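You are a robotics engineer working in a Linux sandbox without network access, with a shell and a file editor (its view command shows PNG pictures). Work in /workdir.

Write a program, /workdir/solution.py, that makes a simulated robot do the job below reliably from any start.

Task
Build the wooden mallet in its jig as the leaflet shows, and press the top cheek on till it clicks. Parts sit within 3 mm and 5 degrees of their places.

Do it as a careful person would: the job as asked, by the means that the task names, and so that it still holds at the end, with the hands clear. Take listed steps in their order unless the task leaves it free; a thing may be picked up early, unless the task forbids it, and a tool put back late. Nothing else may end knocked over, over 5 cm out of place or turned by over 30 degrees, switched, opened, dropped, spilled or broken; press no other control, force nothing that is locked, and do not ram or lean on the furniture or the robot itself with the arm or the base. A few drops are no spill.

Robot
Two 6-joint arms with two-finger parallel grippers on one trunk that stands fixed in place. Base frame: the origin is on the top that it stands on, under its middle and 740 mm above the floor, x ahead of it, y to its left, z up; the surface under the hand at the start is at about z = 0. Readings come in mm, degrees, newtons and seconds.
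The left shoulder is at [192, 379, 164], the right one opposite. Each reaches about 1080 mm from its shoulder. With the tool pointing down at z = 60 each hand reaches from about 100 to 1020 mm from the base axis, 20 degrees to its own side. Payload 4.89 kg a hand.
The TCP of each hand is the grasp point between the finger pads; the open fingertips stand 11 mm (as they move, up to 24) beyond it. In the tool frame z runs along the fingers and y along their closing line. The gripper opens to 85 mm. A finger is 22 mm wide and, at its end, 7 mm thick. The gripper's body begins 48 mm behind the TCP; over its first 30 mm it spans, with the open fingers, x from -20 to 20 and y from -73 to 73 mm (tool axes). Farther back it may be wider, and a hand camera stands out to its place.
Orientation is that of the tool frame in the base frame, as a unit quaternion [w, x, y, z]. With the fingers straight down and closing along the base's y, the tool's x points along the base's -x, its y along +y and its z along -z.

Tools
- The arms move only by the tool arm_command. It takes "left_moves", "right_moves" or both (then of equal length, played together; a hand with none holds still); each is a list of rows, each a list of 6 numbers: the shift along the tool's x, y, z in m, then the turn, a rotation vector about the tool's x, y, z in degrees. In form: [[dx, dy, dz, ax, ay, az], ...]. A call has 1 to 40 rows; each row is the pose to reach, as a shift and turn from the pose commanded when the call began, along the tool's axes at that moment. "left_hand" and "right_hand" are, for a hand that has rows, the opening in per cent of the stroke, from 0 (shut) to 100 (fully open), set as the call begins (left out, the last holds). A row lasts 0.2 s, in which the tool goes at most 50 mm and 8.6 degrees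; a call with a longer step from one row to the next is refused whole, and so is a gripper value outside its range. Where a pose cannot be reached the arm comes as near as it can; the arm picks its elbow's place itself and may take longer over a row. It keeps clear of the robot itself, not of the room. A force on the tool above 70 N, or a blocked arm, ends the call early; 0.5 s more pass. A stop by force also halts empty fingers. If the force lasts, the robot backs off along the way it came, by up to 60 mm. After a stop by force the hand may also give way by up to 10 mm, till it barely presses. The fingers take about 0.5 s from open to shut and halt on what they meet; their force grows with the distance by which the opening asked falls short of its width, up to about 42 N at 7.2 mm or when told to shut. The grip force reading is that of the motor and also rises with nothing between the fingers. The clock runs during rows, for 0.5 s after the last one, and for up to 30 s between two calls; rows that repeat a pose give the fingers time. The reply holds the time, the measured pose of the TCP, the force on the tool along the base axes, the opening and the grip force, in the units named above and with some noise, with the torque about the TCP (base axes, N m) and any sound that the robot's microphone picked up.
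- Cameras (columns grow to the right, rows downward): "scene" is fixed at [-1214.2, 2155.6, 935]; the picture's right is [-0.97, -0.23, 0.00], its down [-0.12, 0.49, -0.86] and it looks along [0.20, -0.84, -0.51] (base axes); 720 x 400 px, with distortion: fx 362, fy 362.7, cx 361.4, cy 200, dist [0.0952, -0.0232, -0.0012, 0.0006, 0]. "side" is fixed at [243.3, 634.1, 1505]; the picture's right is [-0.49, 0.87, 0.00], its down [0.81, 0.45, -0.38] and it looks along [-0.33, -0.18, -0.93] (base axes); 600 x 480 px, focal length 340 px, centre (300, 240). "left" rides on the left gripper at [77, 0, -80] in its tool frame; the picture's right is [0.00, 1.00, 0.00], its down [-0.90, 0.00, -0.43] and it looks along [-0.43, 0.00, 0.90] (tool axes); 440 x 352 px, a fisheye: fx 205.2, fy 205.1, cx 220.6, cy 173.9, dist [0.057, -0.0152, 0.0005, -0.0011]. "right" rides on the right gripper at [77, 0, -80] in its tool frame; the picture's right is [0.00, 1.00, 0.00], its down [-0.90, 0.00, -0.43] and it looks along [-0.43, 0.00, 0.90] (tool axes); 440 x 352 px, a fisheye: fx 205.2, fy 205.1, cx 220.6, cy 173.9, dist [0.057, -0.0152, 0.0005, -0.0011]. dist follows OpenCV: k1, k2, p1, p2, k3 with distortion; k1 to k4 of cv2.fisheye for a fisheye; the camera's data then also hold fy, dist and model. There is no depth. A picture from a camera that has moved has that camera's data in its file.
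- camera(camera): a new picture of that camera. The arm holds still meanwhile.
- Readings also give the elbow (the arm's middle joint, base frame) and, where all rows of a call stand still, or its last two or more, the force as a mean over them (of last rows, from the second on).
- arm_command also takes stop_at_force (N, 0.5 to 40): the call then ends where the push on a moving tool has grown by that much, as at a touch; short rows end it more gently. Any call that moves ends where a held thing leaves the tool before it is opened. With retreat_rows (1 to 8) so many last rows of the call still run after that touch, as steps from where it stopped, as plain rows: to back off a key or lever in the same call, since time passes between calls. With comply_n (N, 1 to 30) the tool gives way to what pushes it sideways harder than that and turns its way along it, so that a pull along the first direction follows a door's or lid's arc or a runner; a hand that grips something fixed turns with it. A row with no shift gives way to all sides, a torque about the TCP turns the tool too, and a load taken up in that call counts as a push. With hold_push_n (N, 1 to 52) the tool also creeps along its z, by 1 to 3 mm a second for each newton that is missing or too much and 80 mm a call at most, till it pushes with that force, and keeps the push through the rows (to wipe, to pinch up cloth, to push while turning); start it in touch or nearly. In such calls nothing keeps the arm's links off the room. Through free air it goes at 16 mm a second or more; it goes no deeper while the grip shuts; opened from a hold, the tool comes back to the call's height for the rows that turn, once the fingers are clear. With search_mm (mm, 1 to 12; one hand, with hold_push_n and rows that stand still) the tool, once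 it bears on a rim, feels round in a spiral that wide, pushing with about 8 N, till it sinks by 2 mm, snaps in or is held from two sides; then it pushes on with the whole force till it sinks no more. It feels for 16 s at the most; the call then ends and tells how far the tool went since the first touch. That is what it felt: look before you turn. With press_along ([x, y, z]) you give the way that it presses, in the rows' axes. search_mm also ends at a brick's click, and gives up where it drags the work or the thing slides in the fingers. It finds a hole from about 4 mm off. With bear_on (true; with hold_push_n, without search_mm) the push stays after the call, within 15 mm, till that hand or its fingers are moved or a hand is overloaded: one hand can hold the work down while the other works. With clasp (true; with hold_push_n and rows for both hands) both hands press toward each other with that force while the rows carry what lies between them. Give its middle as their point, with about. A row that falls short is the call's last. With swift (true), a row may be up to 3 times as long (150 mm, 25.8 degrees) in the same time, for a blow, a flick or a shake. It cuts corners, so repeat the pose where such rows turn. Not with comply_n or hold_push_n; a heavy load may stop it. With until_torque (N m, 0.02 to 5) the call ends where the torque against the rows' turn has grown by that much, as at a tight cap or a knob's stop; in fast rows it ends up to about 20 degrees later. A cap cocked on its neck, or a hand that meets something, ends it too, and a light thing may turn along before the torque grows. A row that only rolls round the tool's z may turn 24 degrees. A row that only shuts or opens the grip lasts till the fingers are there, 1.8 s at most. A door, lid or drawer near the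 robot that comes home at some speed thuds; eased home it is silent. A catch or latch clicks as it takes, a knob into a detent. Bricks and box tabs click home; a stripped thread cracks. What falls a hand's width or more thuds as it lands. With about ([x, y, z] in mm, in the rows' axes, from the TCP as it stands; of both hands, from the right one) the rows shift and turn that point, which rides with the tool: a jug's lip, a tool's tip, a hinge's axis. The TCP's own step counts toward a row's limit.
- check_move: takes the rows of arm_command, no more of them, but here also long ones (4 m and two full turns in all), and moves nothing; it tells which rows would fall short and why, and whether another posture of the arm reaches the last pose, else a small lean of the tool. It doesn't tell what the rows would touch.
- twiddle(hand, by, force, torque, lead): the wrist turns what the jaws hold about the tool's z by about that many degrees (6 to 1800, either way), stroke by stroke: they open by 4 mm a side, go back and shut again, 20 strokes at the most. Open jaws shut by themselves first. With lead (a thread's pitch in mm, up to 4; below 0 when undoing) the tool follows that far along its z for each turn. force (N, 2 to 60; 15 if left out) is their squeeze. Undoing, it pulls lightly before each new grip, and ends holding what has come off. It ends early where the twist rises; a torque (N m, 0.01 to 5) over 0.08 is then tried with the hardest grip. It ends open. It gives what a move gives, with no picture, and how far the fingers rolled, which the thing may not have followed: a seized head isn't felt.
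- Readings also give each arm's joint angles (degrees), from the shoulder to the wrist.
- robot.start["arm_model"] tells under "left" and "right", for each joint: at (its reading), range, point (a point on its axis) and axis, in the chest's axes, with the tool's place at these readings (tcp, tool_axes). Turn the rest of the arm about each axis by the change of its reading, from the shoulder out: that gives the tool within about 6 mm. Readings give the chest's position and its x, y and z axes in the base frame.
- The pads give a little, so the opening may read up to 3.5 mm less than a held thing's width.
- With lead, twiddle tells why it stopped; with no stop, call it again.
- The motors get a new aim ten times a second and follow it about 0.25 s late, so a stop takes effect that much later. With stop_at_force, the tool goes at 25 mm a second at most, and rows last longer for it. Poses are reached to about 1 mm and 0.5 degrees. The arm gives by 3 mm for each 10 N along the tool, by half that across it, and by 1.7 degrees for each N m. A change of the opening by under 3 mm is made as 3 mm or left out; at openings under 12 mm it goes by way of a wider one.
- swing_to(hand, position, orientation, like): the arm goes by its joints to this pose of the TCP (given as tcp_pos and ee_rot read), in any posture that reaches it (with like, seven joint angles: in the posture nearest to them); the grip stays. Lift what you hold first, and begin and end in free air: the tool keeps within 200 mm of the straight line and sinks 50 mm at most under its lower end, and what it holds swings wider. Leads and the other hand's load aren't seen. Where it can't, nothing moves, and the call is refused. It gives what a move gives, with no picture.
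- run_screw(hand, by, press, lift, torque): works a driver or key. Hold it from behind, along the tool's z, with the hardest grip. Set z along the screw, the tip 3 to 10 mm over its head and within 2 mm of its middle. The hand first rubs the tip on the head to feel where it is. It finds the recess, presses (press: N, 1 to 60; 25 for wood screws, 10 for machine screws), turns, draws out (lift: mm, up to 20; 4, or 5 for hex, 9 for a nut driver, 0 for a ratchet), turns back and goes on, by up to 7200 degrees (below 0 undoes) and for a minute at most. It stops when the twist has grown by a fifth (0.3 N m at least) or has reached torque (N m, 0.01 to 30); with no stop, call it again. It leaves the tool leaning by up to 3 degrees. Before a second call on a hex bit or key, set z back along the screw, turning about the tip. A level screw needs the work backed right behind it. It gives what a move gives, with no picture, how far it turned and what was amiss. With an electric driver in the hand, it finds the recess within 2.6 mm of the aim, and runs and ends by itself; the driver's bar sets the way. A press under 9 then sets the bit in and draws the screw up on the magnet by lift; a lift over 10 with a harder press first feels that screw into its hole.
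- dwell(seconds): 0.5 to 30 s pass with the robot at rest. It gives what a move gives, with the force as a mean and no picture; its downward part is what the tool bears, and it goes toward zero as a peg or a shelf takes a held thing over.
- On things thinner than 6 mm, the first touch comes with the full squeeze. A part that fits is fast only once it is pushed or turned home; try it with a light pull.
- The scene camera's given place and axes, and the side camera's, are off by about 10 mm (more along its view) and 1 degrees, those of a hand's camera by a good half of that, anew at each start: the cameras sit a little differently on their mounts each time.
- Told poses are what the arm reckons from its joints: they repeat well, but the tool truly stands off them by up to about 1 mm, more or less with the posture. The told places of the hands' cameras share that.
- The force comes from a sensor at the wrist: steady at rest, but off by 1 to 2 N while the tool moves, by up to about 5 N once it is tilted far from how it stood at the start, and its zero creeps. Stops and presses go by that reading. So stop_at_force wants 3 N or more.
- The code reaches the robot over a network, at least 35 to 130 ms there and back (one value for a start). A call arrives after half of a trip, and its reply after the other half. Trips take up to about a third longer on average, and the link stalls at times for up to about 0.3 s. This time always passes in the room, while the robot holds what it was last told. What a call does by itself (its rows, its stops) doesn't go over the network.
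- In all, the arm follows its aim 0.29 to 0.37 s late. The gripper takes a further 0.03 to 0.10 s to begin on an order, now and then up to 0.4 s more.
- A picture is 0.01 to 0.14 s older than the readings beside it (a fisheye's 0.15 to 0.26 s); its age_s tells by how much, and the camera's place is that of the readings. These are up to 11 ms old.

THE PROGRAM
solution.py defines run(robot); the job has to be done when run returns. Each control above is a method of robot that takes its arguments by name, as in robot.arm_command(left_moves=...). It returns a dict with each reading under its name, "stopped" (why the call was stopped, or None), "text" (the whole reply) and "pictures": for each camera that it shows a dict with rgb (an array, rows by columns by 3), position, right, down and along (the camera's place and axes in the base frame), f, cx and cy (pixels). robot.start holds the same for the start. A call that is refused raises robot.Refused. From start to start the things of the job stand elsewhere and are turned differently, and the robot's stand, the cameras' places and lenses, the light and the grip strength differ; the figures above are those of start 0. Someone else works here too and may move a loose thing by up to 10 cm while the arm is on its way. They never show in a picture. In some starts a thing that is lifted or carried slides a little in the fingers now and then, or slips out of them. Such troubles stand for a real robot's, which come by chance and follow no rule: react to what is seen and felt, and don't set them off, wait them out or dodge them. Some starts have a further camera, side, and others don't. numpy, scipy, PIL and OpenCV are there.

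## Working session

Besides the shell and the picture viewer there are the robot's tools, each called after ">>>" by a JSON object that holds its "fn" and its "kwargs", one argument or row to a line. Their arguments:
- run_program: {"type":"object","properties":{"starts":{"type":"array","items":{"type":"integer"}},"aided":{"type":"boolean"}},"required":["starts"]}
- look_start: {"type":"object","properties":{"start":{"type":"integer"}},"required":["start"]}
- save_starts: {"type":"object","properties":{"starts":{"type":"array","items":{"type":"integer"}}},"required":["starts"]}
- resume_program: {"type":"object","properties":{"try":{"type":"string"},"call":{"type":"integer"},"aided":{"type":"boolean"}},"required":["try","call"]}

Start 0 reads:
t: 0.0
left_tcp_pos: [349.3, 902.9, 266.5]
left_ee_rot: [0.0, 0.0, 1.0, 0.001]
left_contact_force: [0.0, 0.2, 0.1]
left_wrist_torque: [-0.03, 0.0, 0.0]
left_width: 85.1
left_grasp_force: 0.0
left_joint angles: [-72.9, 8.4, 0.0, 92.8, 101.3, 90.0, -72.8]
left_elbow: [85.1, 477.0, 584.8]
right_tcp_pos: [474.7, 14.7, 278.8]
right_ee_rot: [0.0, 0.0, 1.0, 0.0]
right_contact_force: [0.2, 0.2, 0.1]
right_wrist_torque: [-0.03, 0.01, 0.0]
right_width: 85.1
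right_grasp_force: 0.1
right_joint angles: [33.5, 13.3, 0.0, 85.1, 98.4, 90.0, 33.4]
right_elbow: [137.0, -359.9, 578.0]
chest position: [0.1, 0.1, 163.9]
chest axes: [[1.0, 0.0, 0.0], [0.0, 1.0, 0.0], [0.0, 0.0, 1.0]]
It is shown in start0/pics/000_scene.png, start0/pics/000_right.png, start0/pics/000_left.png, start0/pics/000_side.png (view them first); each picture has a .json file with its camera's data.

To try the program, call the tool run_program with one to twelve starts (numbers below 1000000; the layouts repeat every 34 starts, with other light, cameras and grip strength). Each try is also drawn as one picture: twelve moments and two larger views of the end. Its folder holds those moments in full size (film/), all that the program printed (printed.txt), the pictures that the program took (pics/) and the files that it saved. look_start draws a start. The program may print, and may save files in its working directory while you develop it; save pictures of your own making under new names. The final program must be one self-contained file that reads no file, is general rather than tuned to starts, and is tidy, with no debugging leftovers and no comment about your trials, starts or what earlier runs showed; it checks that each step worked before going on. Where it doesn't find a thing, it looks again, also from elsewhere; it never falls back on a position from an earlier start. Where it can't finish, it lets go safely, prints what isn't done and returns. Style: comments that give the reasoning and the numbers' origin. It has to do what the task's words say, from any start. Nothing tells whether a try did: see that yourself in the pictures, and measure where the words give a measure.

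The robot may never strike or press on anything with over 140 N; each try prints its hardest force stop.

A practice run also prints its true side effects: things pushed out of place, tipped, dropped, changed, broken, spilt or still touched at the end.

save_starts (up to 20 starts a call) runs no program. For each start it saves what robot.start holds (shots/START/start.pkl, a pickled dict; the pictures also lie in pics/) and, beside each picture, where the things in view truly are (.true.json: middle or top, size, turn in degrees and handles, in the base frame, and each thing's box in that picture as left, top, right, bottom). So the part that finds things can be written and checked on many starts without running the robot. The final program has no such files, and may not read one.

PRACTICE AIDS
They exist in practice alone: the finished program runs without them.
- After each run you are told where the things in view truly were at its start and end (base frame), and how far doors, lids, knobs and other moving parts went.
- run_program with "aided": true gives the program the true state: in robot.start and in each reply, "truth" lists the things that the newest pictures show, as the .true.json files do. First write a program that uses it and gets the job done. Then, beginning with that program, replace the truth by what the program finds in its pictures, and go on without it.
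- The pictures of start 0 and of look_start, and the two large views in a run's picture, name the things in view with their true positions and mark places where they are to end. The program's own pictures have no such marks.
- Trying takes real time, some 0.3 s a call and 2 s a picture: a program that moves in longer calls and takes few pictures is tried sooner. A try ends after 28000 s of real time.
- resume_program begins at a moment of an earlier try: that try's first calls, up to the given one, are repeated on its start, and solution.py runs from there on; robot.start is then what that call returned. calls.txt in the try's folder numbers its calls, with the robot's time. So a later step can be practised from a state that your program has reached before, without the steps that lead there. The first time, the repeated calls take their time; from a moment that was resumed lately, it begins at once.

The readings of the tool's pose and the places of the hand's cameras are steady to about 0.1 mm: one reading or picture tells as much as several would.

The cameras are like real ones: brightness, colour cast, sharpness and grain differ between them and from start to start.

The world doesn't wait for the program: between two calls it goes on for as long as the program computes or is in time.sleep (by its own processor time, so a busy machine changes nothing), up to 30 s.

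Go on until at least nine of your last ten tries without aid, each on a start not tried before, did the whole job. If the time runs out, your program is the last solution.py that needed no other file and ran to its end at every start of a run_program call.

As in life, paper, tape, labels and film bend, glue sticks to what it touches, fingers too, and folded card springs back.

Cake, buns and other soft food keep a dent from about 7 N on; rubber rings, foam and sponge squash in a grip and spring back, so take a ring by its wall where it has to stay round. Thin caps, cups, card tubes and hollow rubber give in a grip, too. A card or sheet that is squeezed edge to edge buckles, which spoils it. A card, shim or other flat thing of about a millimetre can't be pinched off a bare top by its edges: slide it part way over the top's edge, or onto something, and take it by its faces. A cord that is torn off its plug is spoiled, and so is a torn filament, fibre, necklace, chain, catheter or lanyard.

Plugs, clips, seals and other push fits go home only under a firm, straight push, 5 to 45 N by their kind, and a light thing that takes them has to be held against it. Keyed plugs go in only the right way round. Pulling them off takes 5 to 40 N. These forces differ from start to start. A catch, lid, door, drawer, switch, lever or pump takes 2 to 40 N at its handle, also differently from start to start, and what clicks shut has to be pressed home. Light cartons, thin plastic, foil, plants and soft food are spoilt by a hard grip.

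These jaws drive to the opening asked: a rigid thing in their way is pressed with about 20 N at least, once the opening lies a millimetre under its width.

```bash
cd /workdir; ls -laR . | head -60; for f in start0/pics/*.json; do echo $f; cat $f; echo; done; nproc; python3 -c "import numpy, scipy, cv2, PIL, sys; print(sys.version, numpy.__version__, scipy.__version__, cv2.__version__, PIL.__version__)"
```

```text
.:
total 16
drwxr-xr-x  4 agent agent 4096 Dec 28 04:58 .
drwxr-xr-x 22 root  root  4096 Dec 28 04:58 ..
drwxr-xr-x  2 agent agent 4096 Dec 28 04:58 pics
drwxr-xr-x  3 agent agent 4096 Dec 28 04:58 start0

./pics:
total 8
drwxr-xr-x 2 agent agent 4096 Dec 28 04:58 .
drwxr-xr-x 4 agent agent 4096 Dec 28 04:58 ..

./start0:
total 12
drwxr-xr-x 3 agent agent 4096 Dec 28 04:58 .
drwxr-xr-x 4 agent agent 4096 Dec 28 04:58 ..
drwxr-xr-x 2 agent agent 4096 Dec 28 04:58 pics

./start0/pics:
total 1540
drwxr-xr-x 2 agent agent   4096 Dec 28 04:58 .
drwxr-xr-x 3 agent agent   4096 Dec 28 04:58 ..
-rw-r--r-- 1 agent agent    268 Jan  1  1970 000_left.json
-rw-r--r-- 1 agent agent 253366 Jan  1  1970 000_left.png
-rw-r--r-- 1 agent agent    265 Jan  1  1970 000_right.json
-rw-r--r-- 1 agent agent 261631 Jan  1  1970 000_right.png
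-rw-r--r-- 1 agent agent    278 Jan  1  1970 000_scene.json
-rw-r--r-- 1 agent agent 461441 Jan  1  1970 000_scene.png
-rw-r--r-- 1 agent agent    195 Jan  1  1970 000_side.json
-rw-r--r-- 1 agent agent 572905 Jan  1  1970 000_side.png
start0/pics/000_left.json
{"position": [272.3, 902.6, 346.6], "right": [-0.0006, 1.0, 0.0019], "down": [0.9023, -0.0002, 0.4311], "along": [0.4311, 0.002, -0.9023], "f": 205.2, "cx": 220.6, "cy": 173.9, "fy": 205.1, "dist": [0.057, -0.0152, 0.0005, -0.0011], "model": "fisheye", "age_s": 0.168}
start0/pics/000_right.json
{"position": [396.1, 14.8, 359.7], "right": [-0.0009, 1.0, 0.0014], "down": [0.9024, 0.0001, 0.431], "along": [0.431, 0.0017, -0.9024], "f": 205.2, "cx": 220.6, "cy": 173.9, "fy": 205.1, "dist": [0.057, -0.0152, 0.0005, -0.0011], "model": "fisheye", "age_s": 0.173}
start0/pics/000_scene.json
{"position": [-1214.2, 2155.6, 935.0], "right": [-0.9735, -0.2287, 0.0], "down": [-0.1162, 0.4948, -0.8612], "along": [0.1969, -0.8384, -0.5082], "f": 362.0, "cx": 361.4, "cy": 200.0, "fy": 362.7, "dist": [0.0952, -0.0232, -0.0012, 0.0006, 0], "model": "radial", "age_s": 0.047}
start0/pics/000_side.json
{"position": [243.3, 634.1, 1505.0], "right": [-0.4879, 0.8729, 0.0], "down": [0.808, 0.4516, -0.3784], "along": [-0.3303, -0.1846, -0.9256], "f": 339.9, "cx": 300.0, "cy": 240.0, "age_s": 0.036}
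2
3.13.15 (main, Aug  5 2026, 12:25:43) [GCC 15.3.0] 2.3.5 1.16.1 4.12.0 12.3.0
```

View /workdir/start0/pics/000_scene.png

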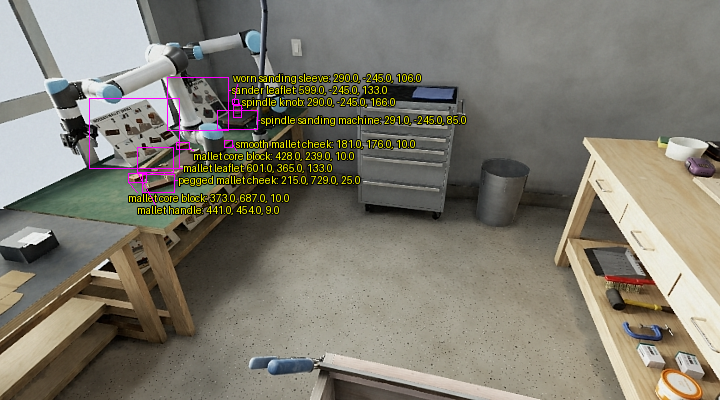

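View /workdir/start0/pics/000_right.png

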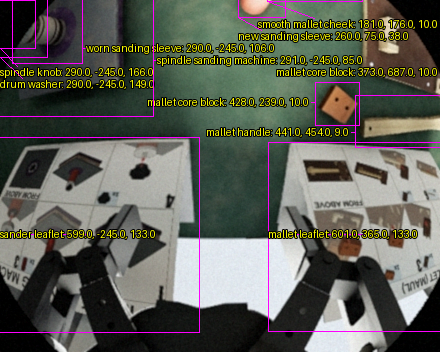

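View /workdir/start0/pics/000_left.png

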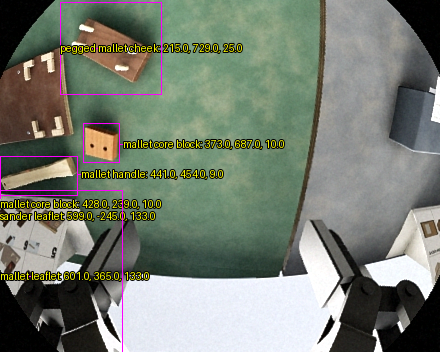

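View /workdir/start0/pics/000_side.png

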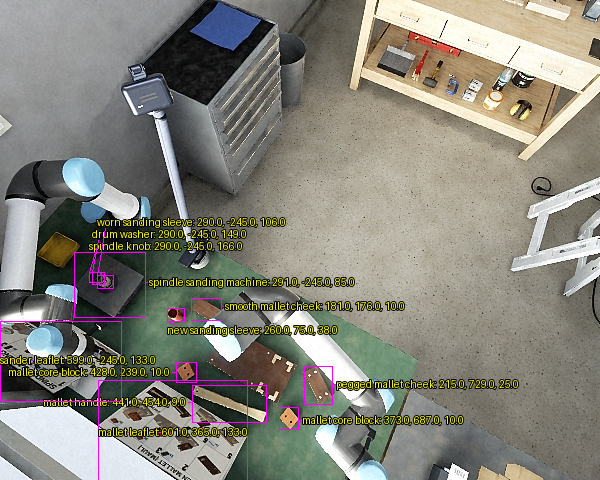

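>>> {"fn": "save_starts", "kwargs": {
  "starts": [0,1,2,3,4,5,6,7,8,9,10,11,12,13,14,15,16,17,18,19]
}}

```text
shots/0: start.pkl, pics/000_scene.true.json, pics/000_right.true.json, pics/000_left.true.json, pics/000_side.true.json
shots/1: start.pkl, pics/000_scene.true.json, pics/000_right.true.json, pics/000_left.true.json, pics/000_side.true.json
shots/2: start.pkl, pics/000_scene.true.json, pics/000_right.true.json, pics/000_left.true.json, pics/000_side.true.json
shots/3: start.pkl, pics/000_scene.true.json, pics/000_right.true.json, pics/000_left.true.json, pics/000_side.true.json
shots/4: start.pkl, pics/000_scene.true.json, pics/000_right.true.json, pics/000_left.true.json, pics/000_side.true.json
shots/5: start.pkl, pics/000_scene.true.json, pics/000_right.true.json, pics/000_left.true.json, pics/000_side.true.json
shots/6: start.pkl, pics/000_scene.true.json, pics/000_right.true.json, pics/000_left.true.json, pics/000_side.true.json
shots/7: start.pkl, pics/000_scene.true.json, pics/000_right.true.json, pics/000_left.true.json, pics/000_side.true.json
shots/8: start.pkl, pics/000_scene.true.json, pics/000_right.true.json, pics/000_left.true.json, pics/000_side.true.json
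shots/9: start.pkl, pics/000_scene.true.json, pics/000_right.true.json, pics/000_left.true.json, pics/000_side.true.json
shots/10: start.pkl, pics/000_scene.true.json, pics/000_right.true.json, pics/000_left.true.json, pics/000_side.true.json
shots/11: start.pkl, pics/000_scene.true.json, pics/000_right.true.json, pics/000_left.true.json, pics/000_side.true.json
shots/12: start.pkl, pics/000_scene.true.json, pics/000_right.true.json, pics/000_left.true.json, pics/000_side.true.json
shots/13: start.pkl, pics/000_scene.true.json, pics/000_right.true.json, pics/000_left.true.json, pics/000_side.true.json
shots/14: start.pkl, pics/000_scene.true.json, pics/000_right.true.json, pics/000_left.true.json, pics/000_side.true.json
shots/15: start.pkl, pics/000_scene.true.json, pics/000_right.true.json, pics/000_left.true.json, pics/000_side.true.json
shots/16: start.pkl, pics/000_scene.true.json, pics/000_right.true.json, pics/000_left.true.json, pics/000_side.true.json
shots/17: start.pkl, pics/000_scene.true.json, pics/000_right.true.json, pics/000_left.true.json, pics/000_side.true.json
shots/18: start.pkl, pics/000_scene.true.json, pics/000_right.true.json, pics/000_left.true.json, pics/000_side.true.json
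shots/19: start.pkl, pics/000_scene.true.json, pics/000_right.true.json, pics/000_left.true.json, pics/000_side.true.json
```

```bash
cd /workdir; ls -R shots | head -30; ls pics | head; cat shots/0/pics/*left.true.json 2>/dev/null || find . -name "*.true.json" | head
```

```text
shots:
0
1
10
11
12
13
14
15
16
17
18
19
2
3
4
5
6
7
8
9

shots/0:
pics
start.pkl

shots/0/pics:
000_left.json
000_left.png
000_left.true.json
{"time_s": 0.0, "things": [{"name": "pegged mallet cheek", "centre": [215.0, 729.0, 25.0], "size": [58.0, 130.0, 49.0], "yaw": -34.0, "tilt": 0, "foot_top_z": [0.0, 49.0], "box": [60, 2, 161, 94]}, {"name": "mallet core block", "centre": [373.0, 687.0, 10.0], "size": [58.0, 52.0, 19.0], "yaw": -104.0, "tilt": 0, "foot_top_z": [0.0, 19.0], "box": [83, 123, 119, 162]}, {"name": "mallet core block", "centre": [428.0, 239.0, 10.0], "size": [58.0, 52.0, 19.0], "yaw": -117.0, "tilt": 180, "foot_top_z": [0.0, 19.0], "box": [-18, 157, -2, 183]}, {"name": "mallet handle", "centre": [441.0, 454.0, 9.0], "size": [300.0, 37.0, 19.0], "yaw": -81.0, "tilt": 0, "foot_top_z": [0.0, 19.0], "box": [0, 156, 77, 195]}, {"name": "smooth mallet cheek", "centre": [181.0, 176.0, 10.0], "size": [58.0, 130.0, 19.0], "yaw": 1.0, "tilt": 0, "foot_top_z": [0.0, 19.0]}, {"name": "new sanding sleeve", "centre": [260.0, 75.0, 38.0], "size": [44.0, 44.0, 75.0], "yaw": -90.0, "tilt": 0, "foot_top_z": [0.0, 75.0]}, {"name": "spindle knob", "centre": [290.0, -245.0, 166.0], "size": [37.0, 42.0, 26.0], "yaw": -90.0, "tilt": 0, "foot_top_z": [153.0, 178.0]}, {"name": "drum washer", "centre": [290.0, -245.0, 149.0], "size": [48.0, 48.0, 9.0], "yaw": -90.0, "tilt": 0, "foot_top_z": [144.0, 153.0]}, {"name": "sander leaflet", "centre": [599.0, -245.0, 133.0], "size": [420.0, 193.0, 265.0], "yaw":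 -90.0, "tilt": 0, "foot_top_z": [0.0, 265.0], "box": [-21, 208, -19, 215]}, {"name": "worn sanding sleeve", "centre": [290.0, -245.0, 106.0], "size": [44.0, 44.0, 75.0], "yaw": -90.0, "tilt": 0, "foot_top_z": [68.0, 143.0]}, {"name": "spindle sanding machine", "centre": [291.0, -245.0, 85.0], "size": [230.0, 203.0, 169.0], "yaw": -90.0, "tilt": 0, "foot_top_z": [0.0, 169.0]}, {"name": "mallet leaflet", "centre": [601.0, 365.0, 133.0], "size": [420.0, 193.0, 265.0], "yaw": -90.0, "tilt": 0, "foot_top_z": [0.0, 265.0], "box": [-23, 190, 122, 363]}]}
```

>>> {"fn": "save_starts", "kwargs": {
  "starts": [20,21,22,23,24,25,26,27,28,29,30,31,32,33]
}}

```text
shots/20: start.pkl, pics/000_scene.true.json, pics/000_right.true.json, pics/000_left.true.json, pics/000_side.true.json
shots/21: start.pkl, pics/000_scene.true.json, pics/000_right.true.json, pics/000_left.true.json, pics/000_side.true.json
shots/22: start.pkl, pics/000_scene.true.json, pics/000_right.true.json, pics/000_left.true.json, pics/000_side.true.json
shots/23: start.pkl, pics/000_scene.true.json, pics/000_right.true.json, pics/000_left.true.json, pics/000_side.true.json
shots/24: start.pkl, pics/000_scene.true.json, pics/000_right.true.json, pics/000_left.true.json, pics/000_side.true.json
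shots/25: start.pkl, pics/000_scene.true.json, pics/000_right.true.json, pics/000_left.true.json, pics/000_side.true.json
shots/26: start.pkl, pics/000_scene.true.json, pics/000_right.true.json, pics/000_left.true.json, pics/000_side.true.json
shots/27: start.pkl, pics/000_scene.true.json, pics/000_right.true.json, pics/000_left.true.json, pics/000_side.true.json
shots/28: start.pkl, pics/000_scene.true.json, pics/000_right.true.json, pics/000_left.true.json, pics/000_side.true.json
shots/29: start.pkl, pics/000_scene.true.json, pics/000_right.true.json, pics/000_left.true.json, pics/000_side.true.json
shots/30: start.pkl, pics/000_scene.true.json, pics/000_right.true.json, pics/000_left.true.json, pics/000_side.true.json
shots/31: start.pkl, pics/000_scene.true.json, pics/000_right.true.json, pics/000_left.true.json, pics/000_side.true.json
shots/32: start.pkl, pics/000_scene.true.json, pics/000_right.true.json, pics/000_left.true.json, pics/000_side.true.json
shots/33: start.pkl, pics/000_scene.true.json, pics/000_right.true.json, pics/000_left.true.json, pics/000_side.true.json
```

```bash
cd /workdir; cat > tab.py <<'E'
import json,glob,pickle,numpy as np
for s in range(34):
    try: st=pickle.load(open(f'shots/{s}/start.pkl','rb'))
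    except Exception as e: continue
    th={}
    for f in glob.glob(f'shots/{s}/pics/*.true.json'):
        for t in json.load(open(f))['things']:
            th[(t['name'],tuple(t['centre']))]=t
    print('==',s,list(st['pictures']),'L',st['left_tcp_pos'],'R',st['right_tcp_pos'],st['chest position'])
    for k in sorted(th):
        t=th[k]
        if 'mallet' in t['name'] or 'jig' in t['name']: print('   ',t['name'],t['centre'],t['size'],t['yaw'],t['tilt'],{a:b for a,b in t.items() if a not in('name','centre','size','yaw','tilt','box','foot_top_z')})
    print('    others',[(k[0],k[1]) for k in sorted(th) if 'mallet' not in k[0]][:12] if s<4 else sorted(set(k[0] for k in th if 'mallet' not in k[0])))
E
python3 tab.py | head -120; python3 -c "
import pickle
s=pickle.load(open('shots/0/start.pkl','rb'))
for k,v in s.items():
    if k!='pictures': print(k,v)
print({k:{a:(b if a!='rgb' else b.shape) for a,b in v.items()} for k,v in s['pictures'].items()})"
```

```text
== 0 ['scene', 'right', 'left', 'side'] L [349.3, 902.9, 266.5] R [474.7, 14.7, 278.8] [0.1, 0.1, 163.9]
    mallet core block [373.0, 687.0, 10.0] [58.0, 52.0, 19.0] -104.0 0 {}
    mallet core block [428.0, 239.0, 10.0] [58.0, 52.0, 19.0] -117.0 180 {}
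    mallet handle [441.0, 454.0, 9.0] [300.0, 37.0, 19.0] -81.0 0 {}
    mallet leaflet [601.0, 365.0, 133.0] [420.0, 193.0, 265.0] -90.0 0 {}
    pegged mallet cheek [215.0, 729.0, 25.0] [58.0, 130.0, 49.0] -34.0 0 {}
    smooth mallet cheek [181.0, 176.0, 10.0] [58.0, 130.0, 19.0] 1.0 0 {}
    others [('drum washer', (290.0, -245.0, 149.0)), ('new sanding sleeve', (260.0, 75.0, 38.0)), ('sander leaflet', (599.0, -245.0, 133.0)), ('spindle knob', (290.0, -245.0, 166.0)), ('spindle sanding machine', (291.0, -245.0, 85.0)), ('worn sanding sleeve', (290.0, -245.0, 106.0))]
== 1 ['scene', 'right', 'left', 'side'] L [318.7, 791.2, 267.0] R [474.7, 6.0, 284.3] [0.0, 0.2, 164.0]
    mallet core block [362.0, 707.0, 10.0] [58.0, 52.0, 19.0] 86.0 0 {}
    mallet core block [391.0, 183.0, 10.0] [58.0, 52.0, 19.0] -105.0 180 {}
    mallet handle [403.0, 415.0, 9.0] [300.0, 37.0, 19.0] -79.0 0 {}
    pegged mallet cheek [237.0, 599.0, 25.0] [58.0, 130.0, 49.0] -119.0 0 {}
    smooth mallet cheek [242.0, 107.0, 10.0] [58.0, 130.0, 19.0] 39.0 0 {}
    others [('drum washer', (290.0, -345.0, 149.0)), ('new sanding sleeve', (260.0, -25.0, 38.0)), ('sander leaflet', (599.0, -345.0, 133.0)), ('worn sanding sleeve', (290.0, -345.0, 106.0))]
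== 2 ['scene', 'right', 'left', 'side'] L [463.2, 662.2, 261.6] R [384.4, 56.9, 291.5] [0.0, -0.1, 163.9]
    mallet core block [263.0, 217.0, 10.0] [58.0, 52.0, 19.0] -64.0 180 {}
    mallet core block [424.0, 719.0, 10.0] [58.0, 52.0, 19.0] -140.0 0 {}
    mallet handle [403.0, 451.0, 9.0] [300.0, 37.0, 19.0] -89.0 0 {}
    mallet leaflet [563.0, 407.0, 133.0] [420.0, 193.0, 265.0] -83.0 0 {}
    pegged mallet cheek [192.0, 716.0, 25.0] [58.0, 130.0, 49.0] -94.0 0 {}
    smooth mallet cheek [104.0, 203.0, 10.0] [58.0, 130.0, 19.0] 169.0 0 {}
    others [('drum washer', (290.0, -245.0, 149.0)), ('new sanding sleeve', (260.0, 75.0, 38.0)), ('sander leaflet', (599.0, -245.0, 133.0)), ('spindle knob', (290.0, -245.0, 166.0)), ('spindle sanding machine', (291.0, -245.0, 85.0)), ('worn sanding sleeve', (290.0, -245.0, 106.0))]
== 3 ['scene', 'right', 'left', 'side'] L [371.8, 528.3, 266.3] R [468.7, 73.3, 254.0] [-0.1, -0.0, 163.8]
    mallet core block [400.0, 80.0, 10.0] [58.0, 52.0, 19.0] -118.0 180 {}
    mallet core block [454.0, 608.0, 10.0] [58.0, 52.0, 19.0] -1.0 0 {}
    mallet handle [410.0, 372.0, 9.0] [300.0, 37.0, 19.0] -102.0 0 {}
    mallet leaflet [624.0, 443.0, 133.0] [420.0, 193.0, 265.0] -93.0 0 {}
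    pegged mallet cheek [176.0, 697.0, 25.0] [58.0, 130.0, 49.0] -111.0 0 {}
    smooth mallet cheek [244.0, 93.0, 10.0] [58.0, 130.0, 19.0] -100.0 0 {}
    others [('new sanding sleeve', (260.0, -25.0, 38.0))]
== 4 ['scene', 'right', 'left', 'side'] L [142.2, 787.6, 351.9] R [383.7, 56.7, 301.7] [0.0, 0.0, 164.1]
    mallet core block [315.0, 216.0, 10.0] [58.0, 52.0, 19.0] -62.0 180 {}
    mallet core block [349.0, 700.0, 10.0] [58.0, 52.0, 19.0] -116.0 0 {}
    mallet handle [402.0, 471.0, 9.0] [300.0, 37.0, 19.0] -94.0 0 {}
    pegged mallet cheek [180.0, 693.0, 25.0] [58.0, 130.0, 49.0] 84.0 0 {}
    smooth mallet cheek [79.0, 270.0, 10.0] [58.0, 130.0, 19.0] -126.0 0 {}
    others ['drum washer', 'new sanding sleeve', 'sander leaflet', 'spindle knob', 'spindle sanding machine', 'worn sanding sleeve']
== 5 ['scene', 'right', 'left', 'side'] L [346.9, 498.6, 282.9] R [382.1, 70.4, 267.3] [-0.1, 0.1, 164.0]
    mallet core block [325.0, 735.0, 10.0] [58.0, 52.0, 19.0] -59.0 0 {}
    mallet core block [417.0, 224.0, 10.0] [58.0, 52.0, 19.0] -118.0 180 {}
    mallet handle [438.0, 450.0, 9.0] [300.0, 37.0, 19.0] -94.0 0 {}
    mallet leaflet [592.0, 408.0, 133.0] [420.0, 193.0, 265.0] -91.0 0 {}
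    pegged mallet cheek [63.0, 638.0, 25.0] [58.0, 130.0, 49.0] 97.0 0 {}
    smooth mallet cheek [293.0, 210.0, 10.0] [58.0, 130.0, 19.0] 13.0 0 {}
    others ['drum washer', 'new sanding sleeve', 'sander leaflet', 'spindle knob', 'spindle sanding machine', 'worn sanding sleeve']
== 6 ['scene', 'right', 'left', 'side'] L [386.9, 496.1, 348.8] R [474.6, 4.2, 332.6] [-0.1, 0.0, 164.1]
    mallet core block [292.0, 789.0, 10.0] [58.0, 52.0, 19.0] 32.0 0 {}
    mallet core block [386.0, 204.0, 10.0] [58.0, 52.0, 19.0] -117.0 180 {}
    mallet handle [437.0, 470.0, 9.0] [300.0, 37.0, 19.0] 85.0 0 {}
    mallet leaflet [605.0, 391.0, 133.0] [420.0, 193.0, 265.0] -84.0 0 {}
    pegged mallet cheek [100.0, 657.0, 25.0] [58.0, 130.0, 49.0] 7.0 0 {}
    smooth mallet cheek [263.0, 193.0, 10.0] [58.0, 130.0, 19.0] -103.0 0 {}
    others ['drum washer', 'new sanding sleeve', 'sander leaflet', 'spindle knob', 'spindle sanding machine', 'worn sanding sleeve']
== 7 ['scene', 'right', 'left', 'side'] L [314.0, 786.6, 331.5] R [561.1, 1.7, 320.5] [-0.0, -0.1, 164.2]
    mallet core block [350.0, -46.0, 10.0] [58.0, 52.0, 19.0] -92.0 180 {}
    mallet core block [405.0, 451.0, 10.0] [58.0, 52.0, 19.0] 107.0 0 {}
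    mallet handle [408.0, 236.0, 9.0] [300.0, 37.0, 19.0] -92.0 0 {}
    mallet leaflet [599.0, 263.0, 133.0] [420.0, 193.0, 265.0] -84.0 0 {}
    pegged mallet cheek [284.0, 414.0, 25.0] [58.0, 130.0, 49.0] -32.0 0 {}
    smooth mallet cheek [197.0, -91.0, 10.0] [58.0, 130.0, 19.0] 121.0 0 {}
    others ['label feeder']
== 8 ['scene', 'right', 'left', 'side'] L [349.5, 902.9, 297.0] R [388.7, 2.5, 348.2] [0.1, 0.0, 164.1]
    mallet core block [403.0, 591.0, 10.0] [58.0, 52.0, 19.0] -11.0 0 {}
    mallet core block [404.0, 116.0, 10.0] [58.0, 52.0, 19.0] -105.0 180 {}
    mallet handle [437.0, 387.0, 9.0] [300.0, 37.0, 19.0] -93.0 0 {}
    pegged mallet cheek [181.0, 680.0, 25.0] [58.0, 130.0, 49.0] 172.0 0 {}
    smooth mallet cheek [276.0, 102.0, 10.0] [58.0, 130.0, 19.0] -162.0 0 {}
    others ['drum washer', 'label feeder', 'new sanding sleeve', 'spindle knob', 'worn sanding sleeve']
== 9 ['scene', 'right', 'left', 'side'] L [319.9, 776.7, 359.1] R [471.9, 53.0, 275.0] [-0.1, -0.1, 164.0]
    mallet core block [187.0, 358.0, 10.0] [58.0, 52.0, 19.0] -89.0 0 {}
    mallet core block [430.0, -73.0, 10.0] [58.0, 52.0, 19.0] -87.0 180 {}
    mallet handle [415.0, 154.0, 9.0] [300.0, 37.0, 19.0] -93.0 0 {}
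    mallet leaflet [621.0, 237.0, 133.0] [420.0, 193.0, 265.0] -87.0 0 {}
    pegged mallet cheek [390.0, 476.0, 25.0] [58.0, 130.0, 49.0] 173.0 0 {}
    smooth mallet cheek [223.0, -81.0, 10.0] [58.0, 130.0, 19.0] 169.0 0 {}
    others ['label feeder', 'new sanding sleeve']
== 10 ['scene', 'right', 'left', 'side'] L [416.1, 461.2, 250.7] R [474.1, 21.5, 318.7] [-0.0, 0.2, 164.0]
    mallet core block [282.0, 721.0, 10.0] [58.0, 52.0, 19.0] 77.0 0 {}
    mallet core block [363.0, 216.0, 10.0] [58.0, 52.0, 19.0] -117.0 180 {}
    mallet handle [398.0, 467.0, 9.0] [300.0, 37.0, 19.0] -84.0 0 {}
    mallet leaflet [584.0, 475.0, 133.0] [420.0, 193.0, 265.0] -96.0 0 {}
    pegged mallet cheek [127.0, 694.0, 25.0] [58.0, 130.0, 49.0] -118.0 0 {}
    smooth mallet cheek [102.0, 252.0, 10.0] [58.0, 130.0, 19.0] 132.0 0 {}
    others ['drum washer', 'new sanding sleeve', 'sander leaflet', 'spindle knob', 'spindle sanding machine', 'worn sanding sleeve']
== 11 ['scene', 'right', 'left', 'side'] L [350.2, 896.0, 337.2] R [465.9, 90.0, 279.7] [0.1, -0.1, 164.2]
    mallet core block [325.0, 550.0, 10.0] [58.0, 52.0, 19.0] 22.0 0 {}
    mallet core block [422.0, 46.0, 10.0] [58.0, 52.0, 19.0] -130.0 180 {}
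    mallet handle [416.0, 322.0, 9.0] [300.0, 37.0, 19.0] -84.0 0 {}
    mallet leaflet [620.0, 306.0, 133.0] [420.0, 193.0, 265.0] -91.0 0 {}
    pegged mallet cheek [201.0, 642.0, 25.0] [58.0, 130.0, 49.0] 152.0 0 {}
    smooth mallet cheek [222.0, 49.0, 10.0] [58.0, 130.0, 19.0] -134.0 0 {}
    others ['label feeder', 'new sanding sleeve']
== 12 ['scene', 'right', 'left', 'side'] L [286.2, 763.7, 273.2] R [384.2, 59.1, 291.3] [0.1, -0.1, 163.9]
    mallet core block [354.0, 547.0, 10.0] [58.0, 52.0, 19.0] -90.0 0 {}
    mallet core block [421.0, 2.0, 10.0] [58.0, 52.0, 19.0] -115.0 180 {}
    mallet handle [421.0, 246.0, 9.0] [300.0, 37.0, 19.0] 71.0 0 {}
    mallet leaflet [627.0, 191.0, 133.0] [420.0, 193.0, 265.0] -89.0 0 {}
    pegged mallet cheek [231.0, 587.0, 25.0] [58.0, 130.0, 49.0] 30.0 0 {}
    smooth mallet cheek [274.0, -5.0, 10.0] [58.0, 130.0, 19.0] 68.0 0 {}
    others ['label feeder', 'new sanding sleeve']
== 13 ['scene', 'right', 'left', 'side'] L [349.9, 901.0, 357.0] R [465.5, 89.1, 322.5] [0.2, -0.1, 164.2]
    mallet core block [299.0, 240.0, 10.0] [58.0, 52.0, 19.0] -66.0 180 {}
    mallet core block [408.0, 641.0, 10.0] [58.0, 52.0, 19.0] -18.0 0 {}
    mallet handle [419.0, 439.0, 9.0] [300.0, 37.0, 19.0] -92.0 0 {}
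    mallet leaflet [572.0, 412.0, 133.0] [420.0, 193.0, 265.0] -94.0 0 {}
    pegged mallet cheek [258.0, 713.0, 25.0] [58.0, 130.0, 49.0] 50.0 0 {}
    smooth mallet cheek [134.0, 175.0, 10.0] [58.0, 130.0, 19.0] 177.0 0 {}
    others ['drum washer', 'new sanding sleeve', 'sander leaflet', 'spindle knob', 'worn sanding sleeve']
== 14 ['scene', 'right', 'left', 'side'] L [154.2, 796.0, 308.9] R [470.5, 63.0, 257.1] [-0.0, -0.1, 164.0]
    mallet core block [184.0, 666.0, 10.0] [58.0, 52.0, 19.0] -169.0 0 {}
    mallet core block [472.0, 236.0, 10.0] [58.0, 52.0, 19.0] -115.0 180 {}
    mallet handle [405.0, 494.0, 9.0] [300.0, 37.0, 19.0] -92.0 0 {}
    pegged mallet cheek [211.0, 806.0, 25.0] [58.0, 130.0, 49.0] -122.0 0 {}
    smooth mallet cheek [148.0, 171.0, 10.0] [58.0, 130.0, 19.0] -90.0 0 {}
    others ['drum washer', 'new sanding sleeve', 'sander leaflet', 'spindle sanding machine', 'worn sanding sleeve']
== 15 ['scene', 'right', 'left', 'side'] L [503.4, 600.4, 281.3] R [473.8, 22.3, 264.6] [-0.0, 0.0, 164.2]
    mallet core block [287.0, 218.0, 10.0] [58.0, 52.0, 19.0] -128.0 180 {}
    mallet core block [381.0, 683.0, 10.0] [58.0, 52.0, 19.0] -18.0 0 {}
    mallet handle [417.0, 441.0, 9.0] [300.0, 37.0, 19.0] 81.0 0 {}
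stopped None
text t: 0.0
left_tcp_pos: [349.3, 902.9, 266.5]
left_ee_rot: [0.0, 0.0, 1.0, 0.001]
left_contact_force: [0.0, 0.2, 0.1]
left_wrist_torque: [-0.03, 0.0, 0.0]
left_width: 85.1
left_grasp_force: 0.0
left_joint angles: [-72.9, 8.4, 0.0, 92.8, 101.3, 90.0, -72.8]
left_elbow: [85.1, 477.0, 584.8]
right_tcp_pos: [474.7, 14.7, 278.8]
right_ee_rot: [0.0, 0.0, 1.0, 0.0]
right_contact_force: [0.2, 0.2, 0.1]
right_wrist_torque: [-0.03, 0.01, 0.0]
right_width: 85.1
right_grasp_force: 0.1
right_joint angles: [33.5, 13.3, 0.0, 85.1, 98.4, 90.0, 33.4]
right_elbow: [137.0, -359.9, 578.0]
chest position: [0.1, 0.1, 163.9]
chest axes: [[1.0, 0.0, 0.0], [0.0, 1.0, 0.0], [0.0, 0.0, 1.0]]
t 0.0
left_tcp_pos [349.3, 902.9, 266.5]
left_ee_rot [0.0, 0.0, 1.0, 0.001]
left_contact_force [0.0, 0.2, 0.1]
left_wrist_torque [-0.03, 0.0, 0.0]
left_width 85.1
left_grasp_force 0.0
left_joint angles [-72.9, 8.4, 0.0, 92.8, 101.3, 90.0, -72.8]
left_elbow [85.1, 477.0, 584.8]
right_tcp_pos [474.7, 14.7, 278.8]
right_ee_rot [0.0, 0.0, 1.0, 0.0]
right_contact_force [0.2, 0.2, 0.1]
right_wrist_torque [-0.03, 0.01, 0.0]
right_width 85.1
right_grasp_force 0.1
right_joint angles [33.5, 13.3, 0.0, 85.1, 98.4, 90.0, 33.4]
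right_elbow [137.0, -359.9, 578.0]
chest position [0.1, 0.1, 163.9]
chest axes [[1.0, 0.0, 0.0], [0.0, 1.0, 0.0], [0.0, 0.0, 1.0]]
arm_model {'left': {'at': [-72.86, 8.36, 0.01, 92.82, 101.26, 89.99, -72.83], 'range': [[-170.0, 170.0], [-95.0, 112.0], [0.0, 0.0], [2.0, 164.0], [-66.0, 273.0], [-170.0, 170.0], [-175.0, 175.0]], 'point': [[60.0, 420.0, 0.0], [191.9, 379.3, 0.0], [191.9, 379.3, 0.0], [84.9, 477.0, 420.5], [198.3, 844.5, 344.5], [319.6, 807.0, 344.5], [349.2, 902.7, 244.6]], 'axis': [[0.0, 0.0, -1.0], [-0.9556, 0.2948, 0.0], [0.0, 0.0, 0.0], [-0.9556, 0.2948, 0.0], [0.9556, -0.2948, 0.0], [0.2948, 0.9556, 0.0013], [-0.0006, -0.0012, 1.0]], 'slides': [False, False, False, False, False, False, False], 'tcp': [349.2, 902.9, 102.6], 'tool_axes': [[-1.0, -0.0004, -0.0006], [-0.0004, 1.0, 0.0012], [0.0006, 0.0012, -1.0]]}, 'right': {'at': [33.47, 13.26, 0.0, 85.09, 98.4, 89.99, 33.44], 'range': [[-170.0, 170.0], [-95.0, 112.0], [0.0, 0.0], [2.0, 164.0], [-66.0, 273.0], [-170.0, 170.0], [-175.0, 175.0]], 'point': [[60.0, -420.0, 0.0], [-16.1, -304.9, 0.0], [-16.1, -304.9, 0.0], [137.5, -360.4, 413.7], [461.0, -146.5, 356.8], [391.0, -40.6, 356.8], [474.4, 14.6, 256.8]], 'axis': [[0.0, 0.0, 1.0], [-0.5515, 0.8342, 0.0], [0.0, 0.0, 0.0], [-0.5515, 0.8342, 0.0], [0.5515, -0.8342, 0.0], [-0.8342, -0.5515, -0.0008], [0.0006, 0.0006, -1.0]], 'slides': [False, False, False, False, False, False, False], 'tcp': [474.5, 14.7, 114.8], 'tool_axes': [[-1.0, -0.0005, -0.0006], [-0.0005, 1.0, 0.0006], [0.0006, 0.0006, -1.0]]}}
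{'scene': {'position': array([-1214.2,  2155.6,   935. ]), 'right': array([-0.9735, -0.2287,  0.    ]), 'down': array([-0.1162,  0.4948, -0.8612]), 'along': array([ 0.1969, -0.8384, -0.5082]), 'f': 362.0, 'cx': 361.4, 'cy': 200.0, 'fy': 362.7, 'dist': array([ 0.0952, -0.0232, -0.0012,  0.0006,  0.    ]), 'model': 'radial', 'age_s': 0.047, 'rgb': (400, 720, 3)}, 'right': {'position': array([396.1,  14.8, 359.7]), 'right': array([-9.0e-04,  1.0e+00,  1.4e-03]), 'down': array([9.024e-01, 1.000e-04, 4.310e-01]), 'along': array([ 0.431 ,  0.0017, -0.9024]), 'f': 205.2, 'cx': 220.6, 'cy': 173.9, 'fy': 205.1, 'dist': array([ 0.057 , -0.0152,  0.0005, -0.0011]), 'model': 'fisheye', 'age_s': 0.173, 'rgb': (352, 440, 3)}, 'left': {'position': array([272.3, 902.6, 346.6]), 'right': array([-6.0e-04,  1.0e+00,  1.9e-03]), 'down': array([ 9.023e-01, -2.000e-04,  4.311e-01]), 'along': array([ 0.4311,  0.002 , -0.9023]), 'f': 205.2, 'cx': 220.6, 'cy': 173.9, 'fy': 205.1, 'dist': array([ 0.057 , -0.0152,  0.0005, -0.0011]), 'model': 'fisheye', 'age_s': 0.168, 'rgb': (352, 440, 3)}, 'side': {'position': array([ 243.3,  634.1, 1505. ]), 'right': array([-0.4879,  0.8729,  0.    ]), 'down': array([ 0.808 ,  0.4516, -0.3784]), 'along': array([-0.3303, -0.1846, -0.9256]), 'f': 339.9, 'cx': 300.0, 'cy': 240.0, 'age_s': 0.036, 'rgb': (480, 600, 3)}}
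```

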